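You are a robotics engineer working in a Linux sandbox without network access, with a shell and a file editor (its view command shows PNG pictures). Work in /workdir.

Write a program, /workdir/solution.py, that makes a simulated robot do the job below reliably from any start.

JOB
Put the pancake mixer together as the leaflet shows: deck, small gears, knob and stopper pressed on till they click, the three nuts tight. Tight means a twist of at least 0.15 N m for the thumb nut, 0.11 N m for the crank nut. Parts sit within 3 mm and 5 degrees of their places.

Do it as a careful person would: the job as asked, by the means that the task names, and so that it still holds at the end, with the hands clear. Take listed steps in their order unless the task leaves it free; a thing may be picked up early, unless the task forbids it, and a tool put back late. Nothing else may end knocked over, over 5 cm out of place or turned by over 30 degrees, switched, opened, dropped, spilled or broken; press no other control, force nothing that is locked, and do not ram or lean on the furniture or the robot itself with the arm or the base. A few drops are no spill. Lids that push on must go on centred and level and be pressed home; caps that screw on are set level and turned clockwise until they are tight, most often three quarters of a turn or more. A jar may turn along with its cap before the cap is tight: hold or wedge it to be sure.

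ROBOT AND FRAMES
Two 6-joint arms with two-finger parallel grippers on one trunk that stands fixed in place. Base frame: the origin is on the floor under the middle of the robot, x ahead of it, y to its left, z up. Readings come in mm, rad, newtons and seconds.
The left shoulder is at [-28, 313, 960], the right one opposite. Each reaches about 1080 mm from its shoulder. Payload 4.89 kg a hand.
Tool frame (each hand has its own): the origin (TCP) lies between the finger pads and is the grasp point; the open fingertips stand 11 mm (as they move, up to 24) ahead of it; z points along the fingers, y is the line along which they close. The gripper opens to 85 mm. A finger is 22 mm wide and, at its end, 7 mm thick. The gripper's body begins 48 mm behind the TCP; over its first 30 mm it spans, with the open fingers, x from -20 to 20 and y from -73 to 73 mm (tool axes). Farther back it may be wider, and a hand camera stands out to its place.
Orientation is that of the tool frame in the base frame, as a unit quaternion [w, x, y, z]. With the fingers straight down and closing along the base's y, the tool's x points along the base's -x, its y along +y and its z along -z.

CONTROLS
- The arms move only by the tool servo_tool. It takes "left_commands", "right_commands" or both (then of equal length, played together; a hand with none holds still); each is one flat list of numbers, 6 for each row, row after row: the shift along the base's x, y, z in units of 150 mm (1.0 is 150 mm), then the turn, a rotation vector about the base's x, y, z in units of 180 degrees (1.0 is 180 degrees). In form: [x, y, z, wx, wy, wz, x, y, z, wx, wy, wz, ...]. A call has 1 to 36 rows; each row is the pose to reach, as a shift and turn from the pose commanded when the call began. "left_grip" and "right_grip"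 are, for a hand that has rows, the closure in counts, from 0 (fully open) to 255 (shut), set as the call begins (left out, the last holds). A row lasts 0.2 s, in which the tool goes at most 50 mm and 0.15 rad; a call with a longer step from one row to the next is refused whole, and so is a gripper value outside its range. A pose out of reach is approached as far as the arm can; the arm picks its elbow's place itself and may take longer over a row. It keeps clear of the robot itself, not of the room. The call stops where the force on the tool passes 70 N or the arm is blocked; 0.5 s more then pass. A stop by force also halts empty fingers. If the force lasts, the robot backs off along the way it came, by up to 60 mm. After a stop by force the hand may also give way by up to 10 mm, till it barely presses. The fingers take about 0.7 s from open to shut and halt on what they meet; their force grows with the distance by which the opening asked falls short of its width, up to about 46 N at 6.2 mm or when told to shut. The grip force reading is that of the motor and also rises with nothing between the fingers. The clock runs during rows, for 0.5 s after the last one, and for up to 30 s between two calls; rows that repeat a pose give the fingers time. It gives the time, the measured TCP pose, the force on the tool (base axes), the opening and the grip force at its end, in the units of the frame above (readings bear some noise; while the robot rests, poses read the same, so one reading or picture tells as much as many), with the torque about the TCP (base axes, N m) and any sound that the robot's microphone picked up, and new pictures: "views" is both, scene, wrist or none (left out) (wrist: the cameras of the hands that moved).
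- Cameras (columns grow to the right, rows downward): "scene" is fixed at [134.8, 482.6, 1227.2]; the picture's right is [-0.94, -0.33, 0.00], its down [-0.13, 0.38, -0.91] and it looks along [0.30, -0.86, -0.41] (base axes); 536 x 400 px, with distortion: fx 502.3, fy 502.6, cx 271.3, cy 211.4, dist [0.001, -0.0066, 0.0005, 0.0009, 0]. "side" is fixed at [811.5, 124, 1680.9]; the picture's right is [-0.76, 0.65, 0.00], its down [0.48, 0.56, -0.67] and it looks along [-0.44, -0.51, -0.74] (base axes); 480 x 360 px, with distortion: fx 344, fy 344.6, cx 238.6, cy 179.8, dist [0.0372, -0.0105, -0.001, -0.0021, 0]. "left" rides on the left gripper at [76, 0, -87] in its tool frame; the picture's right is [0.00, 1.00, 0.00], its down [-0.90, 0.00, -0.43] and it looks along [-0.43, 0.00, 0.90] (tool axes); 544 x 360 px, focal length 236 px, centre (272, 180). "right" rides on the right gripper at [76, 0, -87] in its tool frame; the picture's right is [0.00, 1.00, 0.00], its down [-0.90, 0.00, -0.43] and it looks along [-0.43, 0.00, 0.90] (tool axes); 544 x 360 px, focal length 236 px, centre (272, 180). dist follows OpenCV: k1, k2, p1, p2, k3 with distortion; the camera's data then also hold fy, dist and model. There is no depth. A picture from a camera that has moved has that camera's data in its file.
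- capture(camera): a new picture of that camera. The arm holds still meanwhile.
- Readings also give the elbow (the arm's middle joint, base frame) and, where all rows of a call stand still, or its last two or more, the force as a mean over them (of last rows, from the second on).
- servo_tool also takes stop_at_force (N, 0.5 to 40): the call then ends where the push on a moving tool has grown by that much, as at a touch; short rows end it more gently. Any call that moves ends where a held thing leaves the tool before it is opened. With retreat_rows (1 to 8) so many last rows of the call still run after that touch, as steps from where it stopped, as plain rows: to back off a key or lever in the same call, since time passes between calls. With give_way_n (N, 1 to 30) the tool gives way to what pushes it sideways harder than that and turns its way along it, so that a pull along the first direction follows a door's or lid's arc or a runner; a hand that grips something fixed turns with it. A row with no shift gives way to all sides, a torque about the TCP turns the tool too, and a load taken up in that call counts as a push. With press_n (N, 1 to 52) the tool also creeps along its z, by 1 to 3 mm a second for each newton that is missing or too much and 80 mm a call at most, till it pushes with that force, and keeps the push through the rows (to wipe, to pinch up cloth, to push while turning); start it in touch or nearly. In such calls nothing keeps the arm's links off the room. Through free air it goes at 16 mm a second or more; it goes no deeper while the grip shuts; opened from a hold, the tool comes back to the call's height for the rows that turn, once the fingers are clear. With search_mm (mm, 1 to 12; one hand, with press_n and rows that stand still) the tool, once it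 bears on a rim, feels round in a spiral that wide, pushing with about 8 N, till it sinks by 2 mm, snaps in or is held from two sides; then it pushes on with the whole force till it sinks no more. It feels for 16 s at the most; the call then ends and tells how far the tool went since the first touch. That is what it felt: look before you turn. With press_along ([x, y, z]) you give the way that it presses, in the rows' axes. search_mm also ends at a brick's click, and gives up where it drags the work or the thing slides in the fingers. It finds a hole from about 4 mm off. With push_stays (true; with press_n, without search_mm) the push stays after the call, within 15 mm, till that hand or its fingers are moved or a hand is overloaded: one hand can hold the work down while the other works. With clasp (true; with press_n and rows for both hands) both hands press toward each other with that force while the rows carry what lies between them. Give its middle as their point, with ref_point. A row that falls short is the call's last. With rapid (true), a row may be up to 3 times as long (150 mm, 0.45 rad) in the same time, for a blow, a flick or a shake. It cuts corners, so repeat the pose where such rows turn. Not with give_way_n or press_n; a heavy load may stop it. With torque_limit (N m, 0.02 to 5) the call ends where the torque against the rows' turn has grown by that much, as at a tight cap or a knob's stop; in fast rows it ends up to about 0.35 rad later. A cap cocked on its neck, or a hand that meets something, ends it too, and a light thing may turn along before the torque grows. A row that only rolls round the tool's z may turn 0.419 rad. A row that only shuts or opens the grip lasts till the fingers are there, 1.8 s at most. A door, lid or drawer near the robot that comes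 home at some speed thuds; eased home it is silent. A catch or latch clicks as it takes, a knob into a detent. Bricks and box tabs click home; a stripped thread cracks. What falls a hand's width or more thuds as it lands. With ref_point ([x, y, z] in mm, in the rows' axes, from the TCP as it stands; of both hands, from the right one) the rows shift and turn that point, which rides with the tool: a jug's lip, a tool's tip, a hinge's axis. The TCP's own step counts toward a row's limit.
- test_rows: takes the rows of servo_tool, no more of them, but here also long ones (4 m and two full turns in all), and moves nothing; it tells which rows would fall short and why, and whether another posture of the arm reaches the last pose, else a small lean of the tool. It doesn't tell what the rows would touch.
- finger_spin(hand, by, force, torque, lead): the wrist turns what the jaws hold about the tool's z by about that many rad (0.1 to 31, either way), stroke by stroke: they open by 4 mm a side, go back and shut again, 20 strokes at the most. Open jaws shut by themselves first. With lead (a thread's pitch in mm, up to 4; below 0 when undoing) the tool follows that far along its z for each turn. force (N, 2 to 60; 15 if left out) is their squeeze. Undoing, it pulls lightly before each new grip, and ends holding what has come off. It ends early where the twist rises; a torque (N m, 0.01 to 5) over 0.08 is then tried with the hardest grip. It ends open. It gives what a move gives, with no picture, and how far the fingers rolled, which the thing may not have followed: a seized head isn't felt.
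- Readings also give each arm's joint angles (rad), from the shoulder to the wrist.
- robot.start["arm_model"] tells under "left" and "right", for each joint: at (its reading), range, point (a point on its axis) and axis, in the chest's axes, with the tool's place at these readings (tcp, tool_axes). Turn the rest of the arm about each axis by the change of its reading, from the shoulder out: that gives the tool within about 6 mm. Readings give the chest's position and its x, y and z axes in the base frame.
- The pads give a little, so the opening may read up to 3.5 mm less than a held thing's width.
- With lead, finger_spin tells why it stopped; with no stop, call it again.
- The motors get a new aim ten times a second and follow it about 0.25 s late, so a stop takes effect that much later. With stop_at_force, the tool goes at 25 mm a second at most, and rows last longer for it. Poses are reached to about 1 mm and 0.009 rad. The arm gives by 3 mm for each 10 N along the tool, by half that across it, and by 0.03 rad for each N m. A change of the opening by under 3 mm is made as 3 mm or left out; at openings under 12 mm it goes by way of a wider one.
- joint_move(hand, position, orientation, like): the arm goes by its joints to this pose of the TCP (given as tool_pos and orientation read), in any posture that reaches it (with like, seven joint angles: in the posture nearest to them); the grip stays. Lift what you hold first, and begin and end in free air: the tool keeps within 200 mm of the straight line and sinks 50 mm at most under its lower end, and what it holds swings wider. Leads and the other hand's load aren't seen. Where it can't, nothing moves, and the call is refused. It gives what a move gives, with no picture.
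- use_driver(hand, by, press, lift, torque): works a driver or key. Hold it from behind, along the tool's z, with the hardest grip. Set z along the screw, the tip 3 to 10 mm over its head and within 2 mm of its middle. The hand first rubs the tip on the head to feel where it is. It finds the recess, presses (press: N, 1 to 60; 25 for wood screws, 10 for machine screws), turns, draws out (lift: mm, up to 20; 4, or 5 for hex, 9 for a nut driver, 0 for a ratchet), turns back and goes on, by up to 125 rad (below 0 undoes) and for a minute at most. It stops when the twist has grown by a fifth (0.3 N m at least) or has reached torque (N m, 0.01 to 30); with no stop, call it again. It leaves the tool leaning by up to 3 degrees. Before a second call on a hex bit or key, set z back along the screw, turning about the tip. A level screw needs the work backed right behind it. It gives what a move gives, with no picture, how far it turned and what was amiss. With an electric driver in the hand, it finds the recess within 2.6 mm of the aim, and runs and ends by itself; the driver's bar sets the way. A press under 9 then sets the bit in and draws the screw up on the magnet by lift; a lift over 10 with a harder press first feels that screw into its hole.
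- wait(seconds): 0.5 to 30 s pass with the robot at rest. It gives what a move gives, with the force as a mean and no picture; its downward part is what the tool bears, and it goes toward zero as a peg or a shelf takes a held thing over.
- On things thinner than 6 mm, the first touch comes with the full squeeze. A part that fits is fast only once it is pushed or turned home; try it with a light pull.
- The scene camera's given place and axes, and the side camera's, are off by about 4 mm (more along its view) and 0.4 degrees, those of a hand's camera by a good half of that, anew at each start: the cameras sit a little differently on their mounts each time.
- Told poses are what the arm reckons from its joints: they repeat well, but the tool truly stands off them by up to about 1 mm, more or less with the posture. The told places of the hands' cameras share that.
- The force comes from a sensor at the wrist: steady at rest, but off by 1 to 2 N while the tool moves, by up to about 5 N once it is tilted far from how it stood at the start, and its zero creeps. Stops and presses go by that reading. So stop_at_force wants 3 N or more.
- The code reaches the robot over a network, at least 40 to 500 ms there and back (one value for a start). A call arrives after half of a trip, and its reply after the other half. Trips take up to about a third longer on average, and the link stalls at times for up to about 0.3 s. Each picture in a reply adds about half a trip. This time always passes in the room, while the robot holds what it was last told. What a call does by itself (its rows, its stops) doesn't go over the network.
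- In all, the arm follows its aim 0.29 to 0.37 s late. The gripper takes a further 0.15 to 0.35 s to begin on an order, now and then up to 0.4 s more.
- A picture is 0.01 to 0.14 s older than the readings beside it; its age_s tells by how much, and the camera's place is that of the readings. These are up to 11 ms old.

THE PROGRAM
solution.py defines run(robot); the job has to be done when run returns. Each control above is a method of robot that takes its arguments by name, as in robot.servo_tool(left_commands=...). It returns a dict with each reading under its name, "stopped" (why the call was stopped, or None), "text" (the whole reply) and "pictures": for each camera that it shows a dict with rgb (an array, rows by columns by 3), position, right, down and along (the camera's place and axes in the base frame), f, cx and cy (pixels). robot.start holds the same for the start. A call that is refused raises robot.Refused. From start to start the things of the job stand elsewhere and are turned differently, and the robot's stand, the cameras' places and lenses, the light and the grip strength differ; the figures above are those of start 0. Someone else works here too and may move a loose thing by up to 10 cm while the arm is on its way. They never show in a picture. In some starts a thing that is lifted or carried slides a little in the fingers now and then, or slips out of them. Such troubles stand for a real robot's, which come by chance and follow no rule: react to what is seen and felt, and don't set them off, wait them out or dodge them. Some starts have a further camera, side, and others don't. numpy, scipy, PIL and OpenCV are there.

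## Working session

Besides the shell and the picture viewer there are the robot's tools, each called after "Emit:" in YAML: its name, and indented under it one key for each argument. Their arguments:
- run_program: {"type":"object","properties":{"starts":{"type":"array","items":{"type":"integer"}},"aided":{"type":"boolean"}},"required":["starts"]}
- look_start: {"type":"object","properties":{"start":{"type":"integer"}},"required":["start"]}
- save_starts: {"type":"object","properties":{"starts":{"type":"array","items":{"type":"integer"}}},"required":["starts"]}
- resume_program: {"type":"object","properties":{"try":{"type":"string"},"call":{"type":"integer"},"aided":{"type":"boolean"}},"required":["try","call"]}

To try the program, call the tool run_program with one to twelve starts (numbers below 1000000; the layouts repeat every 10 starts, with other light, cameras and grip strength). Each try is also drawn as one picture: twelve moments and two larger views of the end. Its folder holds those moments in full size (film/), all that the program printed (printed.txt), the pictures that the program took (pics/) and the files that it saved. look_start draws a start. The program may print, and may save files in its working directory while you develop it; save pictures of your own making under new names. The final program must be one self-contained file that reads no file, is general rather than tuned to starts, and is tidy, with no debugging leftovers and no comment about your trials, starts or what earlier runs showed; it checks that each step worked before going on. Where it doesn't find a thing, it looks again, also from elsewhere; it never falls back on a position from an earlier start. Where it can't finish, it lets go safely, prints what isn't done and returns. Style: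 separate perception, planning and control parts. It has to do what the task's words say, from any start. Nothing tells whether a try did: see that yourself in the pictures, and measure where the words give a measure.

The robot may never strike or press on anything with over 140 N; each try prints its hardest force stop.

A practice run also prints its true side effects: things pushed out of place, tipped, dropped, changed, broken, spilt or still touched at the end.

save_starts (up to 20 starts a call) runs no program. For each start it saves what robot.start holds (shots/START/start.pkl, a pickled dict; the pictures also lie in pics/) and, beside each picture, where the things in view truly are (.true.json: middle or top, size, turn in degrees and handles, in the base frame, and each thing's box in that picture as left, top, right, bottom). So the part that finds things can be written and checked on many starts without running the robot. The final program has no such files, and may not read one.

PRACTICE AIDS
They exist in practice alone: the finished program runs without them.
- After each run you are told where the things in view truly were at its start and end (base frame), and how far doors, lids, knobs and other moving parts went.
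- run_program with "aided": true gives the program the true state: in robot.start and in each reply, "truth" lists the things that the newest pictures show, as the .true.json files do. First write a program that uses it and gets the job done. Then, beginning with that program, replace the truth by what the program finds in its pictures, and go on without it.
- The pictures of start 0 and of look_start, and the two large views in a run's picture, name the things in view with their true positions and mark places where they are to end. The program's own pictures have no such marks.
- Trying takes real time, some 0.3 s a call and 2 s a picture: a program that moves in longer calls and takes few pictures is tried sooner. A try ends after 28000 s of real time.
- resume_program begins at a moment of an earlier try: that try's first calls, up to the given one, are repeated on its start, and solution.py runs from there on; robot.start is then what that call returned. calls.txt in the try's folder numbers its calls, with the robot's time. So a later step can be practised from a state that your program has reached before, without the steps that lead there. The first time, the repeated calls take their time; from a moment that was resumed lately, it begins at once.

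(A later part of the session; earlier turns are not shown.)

```bash
cd /workdir; cat src/20_fit.py src/22_camera.py src/40_kin.py
```

```text
# ======================================================================================
# Perception: pictures and the fitting of shapes to them
# ======================================================================================


def sample(image, pixels):
    """Bilinear samples of an image at an array of (column, row) places."""
    flat = pixels.reshape(len(pixels), -1, 2).astype(np.float32)
    values = cv2.remap(image, flat[..., 0], flat[..., 1], cv2.INTER_LINEAR, borderMode=cv2.BORDER_REPLICATE)
    return values.reshape(pixels.shape[:-1] + image.shape[2:])


class Lens:
    """A pinhole camera at a pose whose axes are the picture's right, its down and the way it looks."""

    def __init__(self, camera, focal, centre):
        self.camera, self.focal, self.centre = camera, focal, np.array(centre, float)

    @property
    def eye(self):
        return self.camera[:3, 3]

    def depth(self, points):
        return (points - self.eye) @ self.camera[:3, 2]

    def project(self, points):
        local = (points - self.eye) @ self.camera[:3, :3]
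        return self.centre + self.focal * local[..., :2] / np.maximum(local[..., 2:], 1.0)

    def rays(self, pixels):
        flat = (np.asarray(pixels, float) - self.centre) / self.focal
        return unit(np.concatenate([flat, np.ones_like(flat[..., :1])], -1)) @ self.camera[:3, :3].T

    def at_height(self, pixels, height):
        rays = self.rays(pixels)
        return self.eye + rays * ((height - self.eye[2]) / np.minimum(rays[..., 2:], -1e-3))


class View(Lens):
    """A picture of the hand camera. `free` marks the pixels that the gripper does not cover."""

    def __init__(self, rgb, camera, focal, centre, free=None):
        super().__init__(camera, focal, centre)
        self.image = cv2.GaussianBlur(rgb.astype(np.float32), (0, 0), 0.6)
        self.free = np.ones(rgb.shape[:2], np.float32) if free is None else free.astype(np.float32)
        self.free[:3] = self.free[-3:] = self.free[:, :3] = self.free[:, -3:] = 0
        self.floor = 0.25 * np.percentile(self.image, 80)

    def shows(self, points):
        return sample(self.free, self.project(points)) > 0.99

    def trace(self, points, tangents):
        """Where edge points fall in the picture, and the directions across the edge there."""
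        pixels = self.project(points)
        along = unit(self.project(points + 0.1 * tangents) - pixels)
        return pixels, np.c_[-along[:, 1], along[:, 0]]

    def find_edges(self, pixels, normals, reach):
        """For each place: how far along its normal the nearest clear edge lies, and that edge's contrast."""
        across = np.arange(-reach - 1.0, reach + 1.01, 0.5)
        sideways = np.array([-0.7, 0.0, 0.7])[:, None, None] * np.c_[normals[:, 1], -normals[:, 0]][:, None, None]
        lines = pixels[:, None, None] + across[:, None] * normals[:, None, None] + sideways
        profile = sample(self.image, lines).mean(1)
        slope = np.linalg.norm(profile[:, 2:] - profile[:, :-2], axis=-1)
        contrast = slope / (profile[:, 1:-1].mean(-1) + self.floor)
        peaks = (slope[:, 1:-1] >= slope[:, :-2]) & (slope[:, 1:-1] > slope[:, 2:])
        merit = peaks * np.sqrt(contrast[:, 1:-1]) * np.exp(-0.5 * (across[2:-2] / (0.8 * reach)) ** 2)
        best, rows = merit.argmax(1) + 1, np.arange(len(pixels))
        before, peak, after = (slope[rows, best + k] for k in (-1, 0, 1))
        offset = across[1:-1][best] + 0.25 * (before - after) / np.minimum(before - 2 * peak + after, -1e-6)
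        found = merit.max(1) > 0
        return np.where(found, offset, 0.0), np.where(found, contrast[rows, best], 0.0)


def visible_edges(shape, placed, view, others=()):
    """The shape's edge points and tangents that show in the view, in the shape's frame."""
    points, tangents = shape.edges(apply(inverse(placed), view.eye))
    world = apply(placed, points)
    seen = view.shows(world)
    for other, there in others:
        back = inverse(there)
        seen &= ~other.hides(apply(back, world), apply(back, view.eye), depth=0.0)
    return points[seen], tangents[seen]


def edge_terms(placed, view, points, tangents, reach):
    """Edge points in the world, their offsets in pixels, their weights, and how a shift moves them."""
    world = apply(placed, points)
    pixels, normals = view.trace(world, tangents @ placed[:3, :3].T)
    offsets, contrast = view.find_edges(pixels, normals, reach)
    weights = np.clip((contrast - 0.015) / 0.1, 0, 1) / (1 + (offsets / (0.3 * reach)) ** 2)
    flat = (pixels - view.centre) / view.focal
    gain = np.c_[normals, -np.sum(normals * flat, 1)] @ view.camera[:3, :3].T
    return world, offsets, weights, gain * (view.focal / view.depth(world))[:, None]


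def twisted(placed, pivot, twist):
    """The pose after a shift twist[:3] and a turn twist[3:] about the pivot."""
    rotation = turn(twist[3:])
    return pose(pivot + twist[:3] + rotation @ (placed[:3, 3] - pivot), rotation @ placed[:3, :3])


def stiffness(axes, shifts, turns):
    """A prior's information matrix, from its spreads along and about the given axes."""
    matrix = np.zeros((6, 6))
    matrix[:3, :3] = axes @ np.diag(np.power(shifts, -2.0)) @ axes.T
    matrix[3:, 3:] = axes @ np.diag(np.power(turns, -2.0)) @ axes.T
    return matrix


LOOSE = stiffness(np.eye(3), (20, 20, 20), (1, 1, 1))


def refine(shape, placed, views, others=(), reaches=(5, 3, 2), prior=LOOSE, pivot=None, anchor=None):
    """Moves the shape till its edges lie on those of the views. The prior holds it to the anchor pose."""
    anchor = placed if anchor is None else anchor
    pivot = shape.middle if pivot is None else pivot
    for reach in reaches:
        edges = [(view, *visible_edges(shape, placed, view, others)) for view in views]
        edges = [entry for entry in edges if len(entry[1]) > 5]
        for _ in range(3 if edges else 0):
            middle = apply(placed, pivot)
            world, offsets, weights, gain = (np.concatenate(column) for column in
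                                             zip(*(edge_terms(placed, *entry, reach) for entry in edges)))
            rows = np.c_[gain, np.cross(world - middle, gain)]
            drift = np.r_[middle - apply(anchor, pivot), turn_between(anchor, placed)]
            system = rows.T @ (rows * weights[:, None]) + prior + 0.05 * LOOSE
            if not shape.period:
                system[3:, 3:] += 1e6 * np.outer(placed[:3, 2], placed[:3, 2])
            placed = twisted(placed, middle, np.linalg.solve(system, rows.T @ (weights * offsets) - prior @ drift))
    return placed



NOMINAL_MOUNT = pose((75.7, 0, -87.3), [[0, -0.9026, -0.4304], [1, 0, 0], [0, -0.4304, 0.9026]])


class HandCamera:
    """Turns the hand camera's pictures into views, and finds out how the camera really sits on the hand."""

    def __init__(self):
        self.mount = NOMINAL_MOUNT

    def view(self, picture, tool, opening):
        lens = Lens(self.mount, picture["f"], (picture["cx"] - 0.5, picture["cy"] - 0.5))
        covered = np.zeros(picture["rgb"].shape[:2], np.uint8)
        fingers, hand = gripper_boxes(opening)
        for box in fingers + hand[:3]:
            cv2.fillConvexPoly(covered, cv2.convexHull(np.int32(np.round(lens.project(box_corners(box))))), 1)
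        view = View(picture["rgb"], tool @ self.mount, lens.focal, lens.centre, cv2.dilate(covered, np.ones((5, 5))) == 0)
        view.tool = tool
        return view

    def calibrate(self, shape, placed, views):
        """Fits the mount and the shape's pose together, to views from several sides; returns that pose."""
        prior = np.diag([0.01] * 6 + [1.0] * 3 + [1e5] * 3)
        for reach in (7, 5, 3, 2, 2):
            edges = [(view, *visible_edges(shape, placed, view)) for view in views]
            for _ in range(3):
                error = inverse(NOMINAL_MOUNT) @ self.mount
                system, pull = prior.copy(), -prior @ np.r_[np.zeros(6), error[:3, 3], turn_between(np.eye(4), error)]
                for view, points, tangents in (entry for entry in edges if len(entry[1]) > 5):
                    world, offsets, weights, gain = edge_terms(placed, view, points, tangents, reach)
                    axes = view.camera[:3, :3]
                    rows = np.c_[gain, np.cross(world - placed[:3, 3], gain),
                                 -gain @ axes, -np.cross(world - view.eye, gain) @ axes]
                    system += rows.T @ (rows * weights[:, None])
                    pull += rows.T @ (weights * offsets)
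                step = np.linalg.solve(system, pull)
                placed = twisted(placed, placed[:3, 3], step[:6])
                self.mount = self.mount @ pose(step[6:9], turn(step[9:]))
                for view in views:
                    view.camera = view.tool @ self.mount
        return placed

class Kinematics:
    """Closed-form model of the right arm with its elbow up, measured from the robot's arm model."""

    def __init__(self, start):
        model = start["arm_model"]["right"]
        point = np.array(model["point"]) + start["chest position"]
        axis = np.array(model["axis"])
        tcp = np.array(model["tcp"]) + start["chest position"]

        def across(v, direction):
            return np.linalg.norm(v - (v @ direction) * direction)

        self.base = point[0]
        self.upper = across(point[3] - point[1], axis[1])
        self.fore = across(point[4] - point[3], axis[1])
        self.side = abs((point[5] - point[0]) @ axis[1])
        self.wrist = abs((point[6] - point[5]) @ axis[5])
        self.hand = abs((tcp - point[5]) @ axis[6])
        self.elbow_range = (model["range"][3][0] + 0.25, model["range"][3][1] - 0.12)
        self.roll_limit = model["range"][6][1] - 0.08

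    def _frame(self, position, direction):
        """The wrist's middle, the arm's forward and sideways directions, and the tool's x at zero roll."""
        centre = position - self.hand * direction
        offset = centre - self.base
        reach = np.maximum(np.hypot(offset[..., 0], offset[..., 1]), self.side + 1)
        pan = np.arctan2(offset[..., 1], offset[..., 0]) - np.arcsin(self.side / reach)
        forward = np.stack([np.cos(pan), np.sin(pan), 0 * pan], -1)
        sideways = np.cross(EZ, forward)
        return centre, forward, sideways, unit(np.cross(sideways, direction))

    def roll(self, tools):
        """The angle of the last joint."""
        direction = tools[..., :3, 2]
        neutral = self._frame(tools[..., :3, 3], direction)[3]
        x = tools[..., :3, 0]
        return np.arctan2(np.sum(np.cross(neutral, x) * direction, -1), np.sum(neutral * x, -1))

    def tool(self, position, direction, roll):
        """The tool pose with its z along direction and the last joint at roll."""
        direction = unit(direction)
        x = turn(direction * roll) @ self._frame(np.asarray(position, float), direction)[3]
        return pose(position, np.column_stack([x, np.cross(direction, x), direction]))

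    def solve(self, tools):
        """Whether each pose is within reach, and the middles of the balls that cover the arm's links."""
        position, direction = tools[..., :3, 3], tools[..., :3, 2]
        centre, forward, sideways, neutral = self._frame(position, direction)
        wrist = centre + self.wrist * neutral
        out, up = np.sum((wrist - self.base) * forward, -1), wrist[..., 2] - self.base[2]
        cosine = (out ** 2 + up ** 2 - self.upper ** 2 - self.fore ** 2) / (2 * self.upper * self.fore)
        bend = np.arccos(np.clip(cosine, -1, 1))
        lift = np.arctan2(up, out) + np.arctan2(self.fore * np.sin(bend), self.upper + self.fore * np.cos(bend))
        elbow = self.base + self.upper * (np.cos(lift)[..., None] * forward + np.sin(lift)[..., None] * EZ)
        knuckle = wrist - self.side * sideways
        reachable = ((bend > self.elbow_range[0]) & (bend < self.elbow_range[1]) & (out > 0)
                     & (np.abs(self.roll(tools)) < self.roll_limit)
                     & (np.abs(np.sum(sideways * direction, -1)) < 0.9))
        links = [(elbow + self.side * sideways, elbow, 2), (elbow, knuckle, 7), (knuckle - 20 * sideways, wrist, 3),
                 (wrist + 15 * neutral, centre, 2), (centre - 15 * direction, centre + 90 * direction, 3)]
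        return reachable, np.stack([a + t * (b - a) for a, b, n in links for t in np.linspace(0, 1, n)], -2)

    def path(self, start, end):
        """Poses from start to end, one servo row apart, along which the last joint stays in its range."""
        ends = np.array([start, end])
        rolls, offsets = self.roll(ends), ends[:, :3, 3] - self.base
        bearings = np.arctan2(offsets[:, 1], offsets[:, 0])
        radii = np.hypot(offsets[:, 0], offsets[:, 1])

        def at(t):
            arc = self.base + np.interp(t, (0, 1), radii) * heading(np.interp(t, (0, 1), bearings))
            position = (1 - t) * start[:3, 3] + t * end[:3, 3]
            if abs(bearings[1] - bearings[0]) > 0.5:
                position[:2] = arc[:2]
            return self.tool(position, (1 - t) * start[:3, 2] + t * end[:3, 2], np.interp(t, (0, 1), rolls))

        probe = [at(t) for t in np.linspace(0, 1, 9)]
        pace = max(max(np.linalg.norm(b[:3, 3] - a[:3, 3]) / 42, np.linalg.norm(turn_between(a, b)) / 0.13)
                   for a, b in zip(probe, probe[1:]))
        count = max(1, int(np.ceil(8 * pace)))
        return [at(t) for t in np.arange(1, count + 1) / count]
```

```bash
cd /workdir; cat dev/h0.py dev/e7.py dev/e8.py dev/dims.py dev/cal.py dev/view.py dump.py
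```

```text
import pickle,time
def rd(r,h='right'):
    q=r[h+'_orientation'];return pose(r[h+'_tool_pos'],Rotation.from_quat([q[1],q[2],q[3],q[0]]).as_matrix())
class H:
    def __init__(s,robot):
        s.r=robot;s.last=robot.start;s.k=Kinematics(robot.start);s.log=[]
    @property
    def T(s): return rd(s.last)
    def go(s,T,grip=None,hold=1,**kw):
        P=s.k.path(s.T,T);P+=[P[-1]]*hold
        while P:
            o=s.T;n=min(len(P),18);rows=[np.r_[(p[:3,3]-o[:3,3])/150,turn_between(o,p)/np.pi] for p in P[:n]];P=P[n:]
            a={} if grip is None else {'right_grip':grip}
            s.last=s.r.servo_tool(right_commands=[float(x) for x in np.concatenate(rows)],**a,**kw)
            if s.last['stopped']: return
            if 'reach' in s.last['text']: print('SHORT',np.round(T[:3,3]),[l for l in s.last['text'].split('\n') if 'reach' in l]);return
    def shot(s,n):
        r=s.r.capture(camera='right');s.log.append(dict(name=n,pic=r['pictures']['right'],tool=s.T,opening=s.last['right_opening'],truth=r.get('truth'),q=s.last['right_joint angles']));return r
def park(robot):
    o=rd(robot.start,'left')[:3,3];t=np.array([380,560,1180.]);a=o+[0,0,max(0,1120-o[2])]
    pts=[o+(a-o)*i/3 for i in (1,2,3)]+[a+(t-a)*i/18 for i in range(1,19)]
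    r=robot.servo_tool(left_commands=[float(x) for p in pts for x in np.r_[(p-o)/150,0,0,0]]);print(r['stopped'],r['left_tool_pos'],r['left_elbow']);return r
np.set_printoptions(precision=2,suppress=True,linewidth=200)
def brief(tag,r):
    T=rd(r);ex=[l[:90] for l in r['text'].split('\n') if l and not l.startswith(('left_','right_','chest','time_s','right joints','head pan'))]
    print(tag,np.round(T[:3,3],1),'open',r['right_opening'],'F',r['right_force'],'tq',r['right_torque'],'|',' / '.join(ex)[:420])
tip=fingertip
def cnt(w): return int(np.interp(w,[0,8.4,18.4,24.8,32.4,45.2,54.8,72.4,85.2],[255,230,200,180,160,120,90,40,0]))
def quality(shape,T,vs,others=()):
    return np.concatenate([edge_terms(T,v,*e,2)[2] for v in vs for e in [visible_edges(shape,T,v,others)] if len(e[0])]+[[0]]).mean()
def delta(a,b): return np.r_[b[:3,3]-a[:3,3],np.degrees(turn_between(a,b))]
class X:
  def __init__(s,robot):
    s.robot=robot;s.h=H(robot);s.k=s.h.k;s.cam=HandCamera();s.things={};s.fitted=[];s.log=[]
  def call(s,tag,n=1,rows=None,**kw):
    s.h.last=s.robot.servo_tool(right_commands=rows or [0.0]*6*n,**kw)
    if tag: brief(tag,s.h.last)
    return s.h.last
  def look(s,n=''):
    r=s.call('',views='wrist');s.truth=r['truth'];v=s.cam.view(r['pictures']['right'],s.h.T,r['right_opening'])
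    s.log.append(dict(name=n,pic=r['pictures']['right'],tool=s.h.T,opening=r['right_opening'],truth=r['truth']));return v
  def up(s,z): s.h.go(shifted(s.h.T,[0,0,max(0,z-s.h.T[2,3])]),hold=0)
  def over(s,T,z,**kw): s.up(z);s.h.go(shifted(T,[0,0,max(0,z-T[2,3])]),hold=0,**kw);s.h.go(T)
  def aim(s,c,d,roll,dist,z=0):
    p=np.array(c,float)
    for i in range(4):
        T=s.k.tool(p,d,roll);R=T[:3,:3];p=c-R@np.array([-0.40,0,0.916])*dist-R@[76,0,-87.4]
    s.over(s.k.tool(p,d,roll),z);return s.look()
  def settle(s,T,tag=''):
    e=[]
    for i in range(4):
        d=delta(T,s.h.T);e.append((round(float(np.linalg.norm(d[:2])),2),round(float(np.linalg.norm(d[3:])),2)))
        if e[-1][0]<.2 and e[-1][1]<.15: break
        s.h.go(T)
    print('  settle',tag,e)
  def vert(s,p,yaw):
    return min([pose(p,turn(EZ*(yaw+a))@np.diag([-1,1,-1.])) for a in (0,np.pi)],key=lambda T:abs(s.k.roll(T)))
  def locate(s,t):
    sh=S[t['name']];z=749 if t['foot_top_z'][0]>745 else 740;c=np.r_[t['centre'][:2],z+sh.height*.7]
    s.up(980);vs=[s.aim(c,-EZ,rad(r),max(sh.radius*2.2,250 if c[1]<-550 and sh.height<100 else 190),980 if r==-60 else 0) for r in(-60,60)]
    t=min([u for u in s.truth if u['name']==t['name']],key=lambda u:np.linalg.norm(np.subtract(u['centre'],t['centre'])))
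    out=[]
    for i in range(4 if 0<sh.period<1 else 1):
        T=level([0,0,0],rad(t['yaw'])+sh.period*i/4);T=shifted(T,np.r_[(t['centre']-apply(T,sh.middle))[:2],z])
        T=refine(sh,T,vs,reaches=(4,3,2),prior=stiffness(np.eye(3),(9,9,.1),(1e-4,1e-4,1)));out.append((quality(sh,T,vs),T))
    q,T=max(out,key=lambda a:a[0]);print(t['name'].upper(),t['tilt'],'q %.2f'%q,apply(T,sh.middle)-t['centre']);return T
  def pick(s,t,tipz,w,yaw=None):
    P=s.locate(t);p=P[:3,3]+[0,0,tipz+tip(w)];G=s.k.tool(p,-EZ,0) if yaw is None else s.vert(p,yaw_of(P))
    s.h.go(shifted(G,[0,0,s.h.T[2,3]-G[2,3]]),grip=cnt(w+14));s.h.go(shifted(G,[0,0,20]));s.h.go(G,stop_at_force=8);s.settle(G);s.call(' grip',right_grip=255)
    s.held=inverse(s.h.T)@P;s.sh=S[t['name']];s.w=w;s.up(1020)
  def deck(s,vs,others=()):
    D=refine(S['gear deck'],s.D,vs,others=[(sh,s.D@q) for sh,q in s.fitted]+list(others),reaches=(4,2,2),prior=stiffness(np.eye(3),(3,3,.03),(1e-4,1e-4,.05)))
    print('  deck moved',delta(s.D,D));s.D=D
  def hover(s,seat,depth,yaws,err=(0,0),deck=True):
    Q=s.D@seat
    G=min([Q@level([0,0,0],a)@inverse(s.held) for a in yaws(Q@inverse(s.held))],key=lambda T:abs(s.k.roll(T)));rel=inverse(s.D)@G@s.held
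    s.over(shifted(G,[0,0,depth+8]),1020);v=s.look('hover');P=s.h.T@s.held
    if deck: s.deck([v],[(s.sh,P)])
    P2=refine(s.sh,P,[v],reaches=(3,2,2),prior=stiffness(s.h.T[:3,:3],(1,.2,.5),(.002,.01,.01)));print('  in hand',delta(s.held,inverse(s.h.T)@P2),'q %.2f'%quality(s.sh,P2,[v]))
    s.rel=rel;G=shifted(s.D@rel@inverse(s.held),np.r_[err,0]);s.settle(shifted(G,[0,0,depth+4]));return G
  def down(s,G):
    s.h.go(shifted(G,[0,0,-3]),stop_at_force=4);print('  touch at',delta(G,s.h.T),s.h.last['right_force'],'snap' in s.h.last['text'])
  def press(s,G,forces):
    for f in forces:
        r=s.call('',5,press_n=f);print('  press',f,delta(G,s.h.T)[:3],r['right_force'],[l for l in r['text'].split('\n') if 'heard' in l])
        if 'snap' in r['text'] or 'click' in r['text']: break
  def release(s,n,fit=True):
    s.call('',right_grip=cnt(s.w+10));s.up(s.h.T[2,3]+30);s.up(960)
    if fit: s.fitted.append((s.sh,s.rel))
    v=s.look('after '+n);s.deck([v]);print('  truth',[(t['name'],t['centre'],t['yaw'],t['tilt']) for t in s.truth if (n in t['name'] or t['name']=='gear deck') and np.hypot(*(np.array(t['centre'])[:2]-s.D[:2,3]))<90])
  def along(s,a): return lambda T:[yaw_of(s.D)+a-yaw_of(T),yaw_of(s.D)+a-yaw_of(T)+np.pi]
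  def screw(s,G,tq):
    s.press(G,[6])
    for i in range(3):
        s.h.last=s.robot.finger_spin(hand='right',by=25,force=15,torque=tq,lead=1.0);brief('  spin',s.h.last);print('   z',delta(G,s.h.T)[:3])
        if 'stopped' in s.h.last['text']: break
def run(robot):
    s=X(robot);h=s.h;h.last=park(robot);k=s.k
    try: job(s,h,k)
    finally: pickle.dump(dict(log=s.log,mount=s.cam.mount),open('log.pkl','wb'))
def job(s,h,k):
    s.up(1050);things={}
    for p in ([450,-200,1050],[450,-750,1050]):
        h.go(k.tool(p,-EZ,0));s.look('survey')
        for t in s.truth: things[(t['name'],tuple(t['centre']))]=t
    get=lambda n:[t for t in things.values() if t['name']==n and t['tilt'] in(0,180)]
    d=get('gear deck')[0];c=np.r_[d['centre'][:2],765.];f=unit(np.r_[(c-k.base)[:2],0]);e=np.cross(EZ,f)
    vs=[s.aim(c,-EZ+t,rad(r),250,900) for t,r in [(0*f,-120),(e*.45,-90),(f*.45,0),(-e*.45,0),(0*f,60),(e*.45,90),(0*f,150)]]
    P=s.cam.calibrate(S['gear deck'],level([*c[:2],749],rad(d['yaw'])),vs);print('mount',delta(NOMINAL_MOUNT,s.cam.mount),P[:3,3])
    b=get('mixer bowl')[0];c=np.r_[b['centre'][:2],830.];s.up(980)
    vs=[s.aim(c,-EZ,rad(r),260) for r in (90,0,-90)];B=refine(S['mixer bowl'],level([*c[:2],740]),vs);print('bowl',B[:3,3],np.degrees(tilt_of(B)))
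    s.pick(d,15,12);s.D=level([*B[:2,3],837],yaw_of(h.T@s.held));same=lambda T:[0]
    G=s.hover(np.eye(4),8,same,deck=False);s.down(G);s.press(G,[10,20,30,45]);s.release('deck',False)
    for t in get('filler stopper'): s.pick(t,11.5,16);G=s.hover(level([0,-60,5]),7,s.along(np.pi/2));s.down(G);s.press(G,[10,20,30,45]);s.release('stopper')
    for t,x in zip(get('wire beater'),(42,-42)): s.pick(t,95.5,10);G=s.hover(level([x,0,-75]),87,s.along(0));s.down(G);s.press(G,[8]);s.release('beater')
    for t,x in zip(get('small gear'),(42,-42)): s.pick(t,2,23);G=s.hover(level([x,0,19]),12,s.along(0));s.down(G);s.press(G,[10,20,30,45]);s.release('small')
    s.pick(get('large gear wheel')[0],22,22);G=s.hover(level([0,0,12]),61,s.along(0));s.down(G);s.press(G,[8]);s.release('large')
    s.pick(get('gear cover')[0],25.5,34,0);G=s.hover(level([0,0,12]),61,lambda T:[0,np.pi]);s.down(G);s.press(G,[8]);s.release('cover')
    for t,x in zip(get('thumb nut'),(70,-70)): s.pick(t,4.5,24);G=s.hover(level([x,0,36]),12,s.along(0));s.down(G);s.screw(G,.2);s.release('thumb')
    s.pick(get('crank arm')[0],1.5,29,0);G=s.hover(level([0,0,49],np.pi/2),24,same);s.down(G);s.press(G,[8]);s.release('crank arm')
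    for t in get('crank nut'): s.pick(t,4.5,24);G=s.hover(level([0,0,62]),11,s.along(0));s.down(G);s.screw(G,.15);s.release('crank')
    for t in get('crank knob'): s.pick(t,10,26);G=s.hover(level([0,55,59]),18,s.along(np.pi/2));s.down(G);s.press(G,[10,20,30,45]);s.release('crank')
def run(robot):
    s=X(robot);h=s.h;k=s.k;T0=h.T;print(T0[:3,3],k.roll(T0),h.last['right_opening'])
    G=pose([419.3,-508.3,901.3],T0[:3,:3])
    def peck(o):
        h.go(shifted(G,[*o,14.5]),hold=0);h.go(shifted(G,[*o,5]),stop_at_force=4);print(o,delta(G,h.T)[:3],h.last['right_force'],h.last['time_s']);h.go(shifted(h.T,[0,0,G[2,3]+14.5-h.T[2,3]]),hold=0)
    for o in [(0,0),(-1,0),(-2,0),(1,0),(0,1),(0,-1),(-1,1),(-1,-1),(-.5,2),(-.5,-2),(-.5,0)]: peck(o)
    R=k.tool(G[:3,3],-EZ,-2.8);G=R
    h.go(shifted(G,[1.2,1.2,14.5]));h.go(shifted(G,[1.2,1.2,5]),stop_at_force=4);print('off',delta(G,h.T)[:3])
    s.call('search',3,press_n=8,search_mm=3);print(delta(G,h.T)[:3],h.last['time_s']);C=h.T[:3,3].copy()
    def roll(a,step,tag,dz=0,**kw):
        n=int(np.ceil(abs(a)/step));o=np.r_[(C-h.T[:3,3])[:2],0]
        rows=[float(x) for i in range(1,n+1) for x in [o[0]/150*i/n,o[1]/150*i/n,dz*i/n/150,0,0,-a*i/n/np.pi]]
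        r0=k.roll(h.T);s.call('',rows=rows,**kw);r=h.last
        if tag: print(tag,'rolled %.2f'%(k.roll(h.T)-r0),delta(G,h.T)[:3],'F',r['right_force'],'tq',r['right_torque'],r['right_opening'],r['right_grasp_force'],r['time_s'],str(r['stopped'])[:70],[l for l in r['text'].split('\n') if 'heard' in l])
    for i in range(10):
        try: roll(5.6,.4,'stroke',torque_limit=.07,**({'press_n':4} if i==0 else {'dz':-.9}))
        except robot.Refused as e: print(e);return
        if h.last['stopped']: break
        s.call('',right_grip=cnt(33));roll(-2.8-k.roll(h.T),.4,'');s.call('',right_grip=cnt(21.5));print('  regrip',h.last['right_opening'],h.last['right_grasp_force'],h.last['right_force'],h.last['right_torque'])
    s.call('',right_grip=cnt(33));roll(-2.8-k.roll(h.T),.4,'');s.call('hard',right_grip=255);s.call('press',4,press_n=15)
    for i in range(26):
        roll(.12 if i<14 else .3,.06,'step',press_n=15);print('     ',[t['yaw'] for t in robot.capture(camera='right')['truth'] if t['name'] in('gear deck','thumb nut')] if i%4==0 else '')
        if 'crack' in h.last['text']: break
import sys,pickle;sys.path.insert(0,'/workdir/dev')
import view as V
for f in ['00_head','10_shapes','12_gripper','15_parts','20_fit']: exec(open(f'/workdir/src/{f}.py').read())
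def mk(p): return View(p['rgb'],pose(p['position'],np.column_stack([p['right'],p['down'],p['along']])),p['f'],(p['cx']-.5,p['cy']-.5))
def draw(shape,T,v,half,out=330,others=()):
    c=apply(T,shape.middle);u=v.project(c);s=out/(2*half*v.focal/v.depth(c))
    im=cv2.warpAffine(v.image[:,:,::-1],np.array([[s,0,out/2-s*u[0]],[0,s,out/2-s*u[1]]]),(out,out),flags=cv2.INTER_CUBIC)
    im=(255*np.clip(im/(v.floor*4.6),0,1)**.7).astype(np.uint8)
    for q in v.project(apply(T,visible_edges(shape,T,v,others)[0])): cv2.circle(im,tuple(np.int32(((q-u)*s+out/2)*8)),9,(0,255,255),-1,cv2.LINE_AA,3)
    return im
def quality(shape,T,vs):
    w=[edge_terms(T,v,*e,2)[2] for v in vs for e in [visible_edges(shape,T,v)] if len(e[0])]+[[0]];return np.concatenate(w).mean()
def start_fit(name,t,vs):
    sh=S[name];best=None
    yaws=[rad(t['yaw'])+sh.period*i/4 for i in range(4)] if sh.period and sh.period<1 else [rad(t['yaw'])]
    for y in yaws:
        T=level([0,0,0],y);T=shifted(T,t['centre']-apply(T,sh.middle));T=refine(sh,T,vs,reaches=(4,3,2,2));q=quality(sh,T,vs)
        if best is None or q>best[0]:best=(q,T)
    return best
def dimfit(sh,cases):
    """per (ring) radial and height corrections, marginalising pose"""
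    keys={};A=[];
    N=200;H=np.zeros((N,N));g=np.zeros(N);cnt=np.zeros(N)
    lathes=sh.bodies+sh.holes
    for T,vs in cases:
        rows=[];o=[];w=[]
        for v in vs:
            p,t=visible_edges(sh,T,v)
            if len(p)<5: continue
            W,off,wt,gain=edge_terms(T,v,p,t,2);gl=gain@T[:3,:3]
            R=np.zeros((len(p),N+6));R[:,N:]=np.c_[gain,np.cross(W-T[:3,3],gain)]
            d=np.abs([l.distance(p) for l in lathes]);d[:len(sh.bodies)]+=.01
            for i in range(len(p)):
                side=abs(t[i,2])>.1
                li=int(np.argmin(d[:,i]));l=lathes[li];pr=np.array(l.profile)
                c=np.array(l.at,float)
                if l.to: e=np.subtract(l.to,l.at);c=c+np.clip((p[i,:2]-c)@e/(e@e),0,1)*e
                rr=np.linalg.norm(p[i,:2]-c);out=np.r_[(p[i,:2]-c)/rr,0]
                if side:
                    j=np.searchsorted(pr[:,0],p[i,2])-1;k=(li,'side',round(pr[j,0],1),round(pr[j+1,0],1))
                    R[i,keys.setdefault(k+('r',),len(keys))]=gl[i]@out;cnt[keys[k+('r',)]]+=wt[i]
                else:
                    j=np.argmin(np.abs(pr[:,0]-p[i,2])*10+np.abs(pr[:,1]-rr)*.1);k=(li,'rim',round(pr[j,0],1),round(pr[j,1],1))
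                    R[i,keys.setdefault(k+('r',),len(keys))]=gl[i]@out;R[i,keys.setdefault(k+('z',),len(keys))]=gl[i,2];cnt[keys[k+('r',)]]+=wt[i]
                if l.at!=(0,0) and not l.to: R[i,keys.setdefault((li,'at',*l.at,'out'),len(keys))]=gl[i]@np.r_[unit(l.at),0]
            rows.append(R);o.append(off);w.append(wt)
        R=np.vstack(rows);o=np.concatenate(o);w=np.concatenate(w);M=R.T@(R*w[:,None]);b=R.T@(w*o)
        K=np.linalg.inv(M[N:,N:]+np.eye(6)*1e-2);H+=M[:N,:N]-M[:N,N:]@K@M[N:,:N];g+=b[:N]-M[:N,N:]@K@b[N:]
    x=np.linalg.solve(H+np.eye(N)*2,g)
    for k in sorted(keys):
        if k[-1]=='r': print('   ',[a if isinstance(a,str) else float(a) for a in k[:-1]],'dr %.2f'%x[keys[k]],('dz %.2f'%x[keys[k[:-1]+('z',)]]) if k[1]=='rim' else '','n',int(cnt[keys[k]]))
        if k[-1]=='out': print('   ',k,'%.2f'%x[keys[k]])
if __name__=='__main__':
    D=[pickle.load(open(f'/workdir/data/d{s}.pkl','rb')) for s in range(10)]
    ims=[]
    for name in S:
        if len(sys.argv)>1 and not any(a in name for a in sys.argv[1:]):continue
        cases=[]
        for s,d in enumerate(D):
            ls=[l for l in d['log'] if l['name']==name]
            for i in range(0,len(ls),3):
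                t=ls[i]['thing']
                if t['tilt'] or not any(u['name']==name and u['centre']==t['centre'] for u in ls[i+2]['truth']):continue
                vs=[mk(l['pic']) for l in ls[i:i+3]];q,T=start_fit(name,t,vs);cases.append((T,vs,q,np.r_[apply(T,S[name].middle)-t['centre'],np.degrees(tilt_of(T))]))
        E=np.array([c[3] for c in cases]);print(name,len(cases),'q',np.round([c[2] for c in cases],2),'err',np.round(np.median(E,0),1),np.round(E.std(0),1))
        dimfit(S[name],[c[:2] for c in cases])
        T,vs=max(cases,key=lambda c:c[2])[:2];ims+=[draw(S[name],T,v,S[name].radius*1.15,400) for v in vs[1:]]
    cv2.imwrite('/workdir/tmp/a.png',V.grid(ims,4))
from dims import *
np.set_printoptions(precision=2,suppress=True,linewidth=160)
def camof(p): return pose(p['position'],Rotation.from_matrix(np.column_stack([p['right'],p['down'],p['along']])).as_matrix())
NOM=np.array([75.7,0,-87.3])
def views_of(L,e=None):
    if e is None: e=np.mean([l['pic']['position']-apply(l['tool'],NOM) for l in L],0)
    out=[]
    for l in L:
        v=mk(l['pic']);v.told=shifted(camof(l['pic']),-e);v.camera=v.told.copy();v.free[215:,150:400]=0;out.append(v)
    return out
def bundle(items,X=np.eye(4),reaches=(4,3,2,2),fit_f=False,zprior=0):
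    """items: list of [shape,T,views]"""
    for reach in reaches:
        for it in items:
            for v in it[2]: v.camera=v.told@X
        E=[[(v,*visible_edges(sh,T,v)) for v in vs] for sh,T,vs in items]
        for _ in range(3):
            n=len(items);Hs=np.zeros((6*n+7,6*n+7));g=np.zeros(6*n+7)
            for i,(sh,T,vs) in enumerate(items):
                for v,p,t in E[i]:
                    if len(p)<6: continue
                    v.camera=v.told@X
                    W,o,w,gain=edge_terms(T,v,p,t,reach);R=np.zeros((len(p),6*n+7))
                    R[:,6*i:6*i+6]=np.c_[gain,np.cross(W-T[:3,3],gain)]
                    Rc=v.camera[:3,:3];R[:,-7:-1]=-np.c_[gain@Rc,np.cross(W-v.eye,gain)@Rc]
                    if fit_f:
                        px,nn=v.trace(W,t@T[:3,:3].T);R[:,-1]=np.sum((px-v.centre)*nn,1)/v.focal
                    Hs+=R.T@(R*w[:,None]);g+=R.T@(w*o)
                if not sh.period: Hs[6*i+3:6*i+6,6*i+3:6*i+6]+=1e6*np.outer(T[:3,2],T[:3,2])
            a=np.array([0,-.43,.903]);P=np.eye(3)*2+np.outer(a,a)*zprior;Hs[-7:-4,-7:-4]+=P;g[-7:-4]-=P@X[:3,3]
            x=np.linalg.solve(Hs+np.eye(6*n+7)*1e-2,g)
            for i,it in enumerate(items): it[1]=twisted(it[1],it[1][:3,3],x[6*i:6*i+6])
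            X=X@pose(x[-7:-4],turn(x[-4:-1]))
            for v in {id(v):v for it in items for v in it[2]}.values(): v.focal+=x[-1]
    for it in items:
        for v in it[2]: v.camera=v.told@X
    return X
def show(X): return np.r_[X[:3,3],np.degrees(Rotation.from_matrix(X[:3,:3]).as_rotvec())]
if __name__=='__main__':
    L=pickle.load(open('/workdir/runs/008_start7/log.pkl','rb'))['log']
    vs=views_of(L);dv=[v for v,l in zip(vs,L) if l['name'] in('roll','tilt','shift','low')]
    sh=S['gear deck'];it=[[sh,level([499,-80,749],rad(31)),dv]]
    X=bundle(it,reaches=(6,4,3,2,2));T=it[0][1];print(show(X),T[:3,3],np.degrees([tilt_of(T),yaw_of(T)]),dv[0].focal,quality(sh,T,dv))
    dimfit(sh,[(T,dv)])
    for v in dv:
        T1=refine(sh,T,[v],reaches=(2,2),prior=stiffness(np.eye(3),(9,9,9),(1e-4,1e-4,1e-2)));print((T1[:3,3]-T[:3,3]),end=' ')
    cv2.imwrite('/workdir/tmp/a.png',V.grid([draw(sh,T,dv[i],100,760) for i in (1,10,23,24)],2))
import cv2,pickle,numpy as np,sys
sys.path.insert(0,'/workdir')
def proj(p,X):
    d=np.atleast_2d(X)-p['position'];z=d@p['along']
    return np.c_[p['cx']+p['f']*(d@p['right'])/z,p['cy']+p['f']*(d@p['down'])/z]
def crop(p,X,half,out=400,gain=1.3):
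    u,v=proj(p,X)[0];z=(np.array(X)-p['position'])@p['along'];h=half*p['f']/z;s=out/(2*h)
    M=np.array([[-s,0,out/2+s*u],[0,-s,out/2+s*v]])
    im=cv2.warpAffine(p['rgb'][:,:,::-1],M,(out,out),flags=cv2.INTER_CUBIC)
    return (255*np.clip(im/255*gain,0,1)**0.8).astype(np.uint8)
def grid(ims,n):
    ims=list(ims)
    while len(ims)%n: ims.append(np.zeros_like(ims[0]))
    return np.vstack([np.hstack(ims[i:i+n]) for i in range(0,len(ims),n)])
import json,glob,pickle,sys
for s in range(20):
    d=pickle.load(open(f'shots/{s}/start.pkl','rb'))
    print('==',s,d['left_tool_pos'],d['right_tool_pos'],d['chest position'],list(d['pictures']), [round(float(p['f'])) for p in d['pictures'].values()])
    seen={}
    for f in glob.glob(f'shots/{s}/pics/*.true.json'):
        for t in json.load(open(f))['things']:
            seen[(t['name'],tuple(t['centre']))]=t
    if s<11:
      for k in sorted(seen):
        t=seen[k]; print('   ',t['name'],t['centre'],t['size'],t['yaw'],t['tilt'],t['foot_top_z'],{a:b for a,b in t.items() if a not in('name','centre','size','yaw','tilt','foot_top_z','box')} or '')
```

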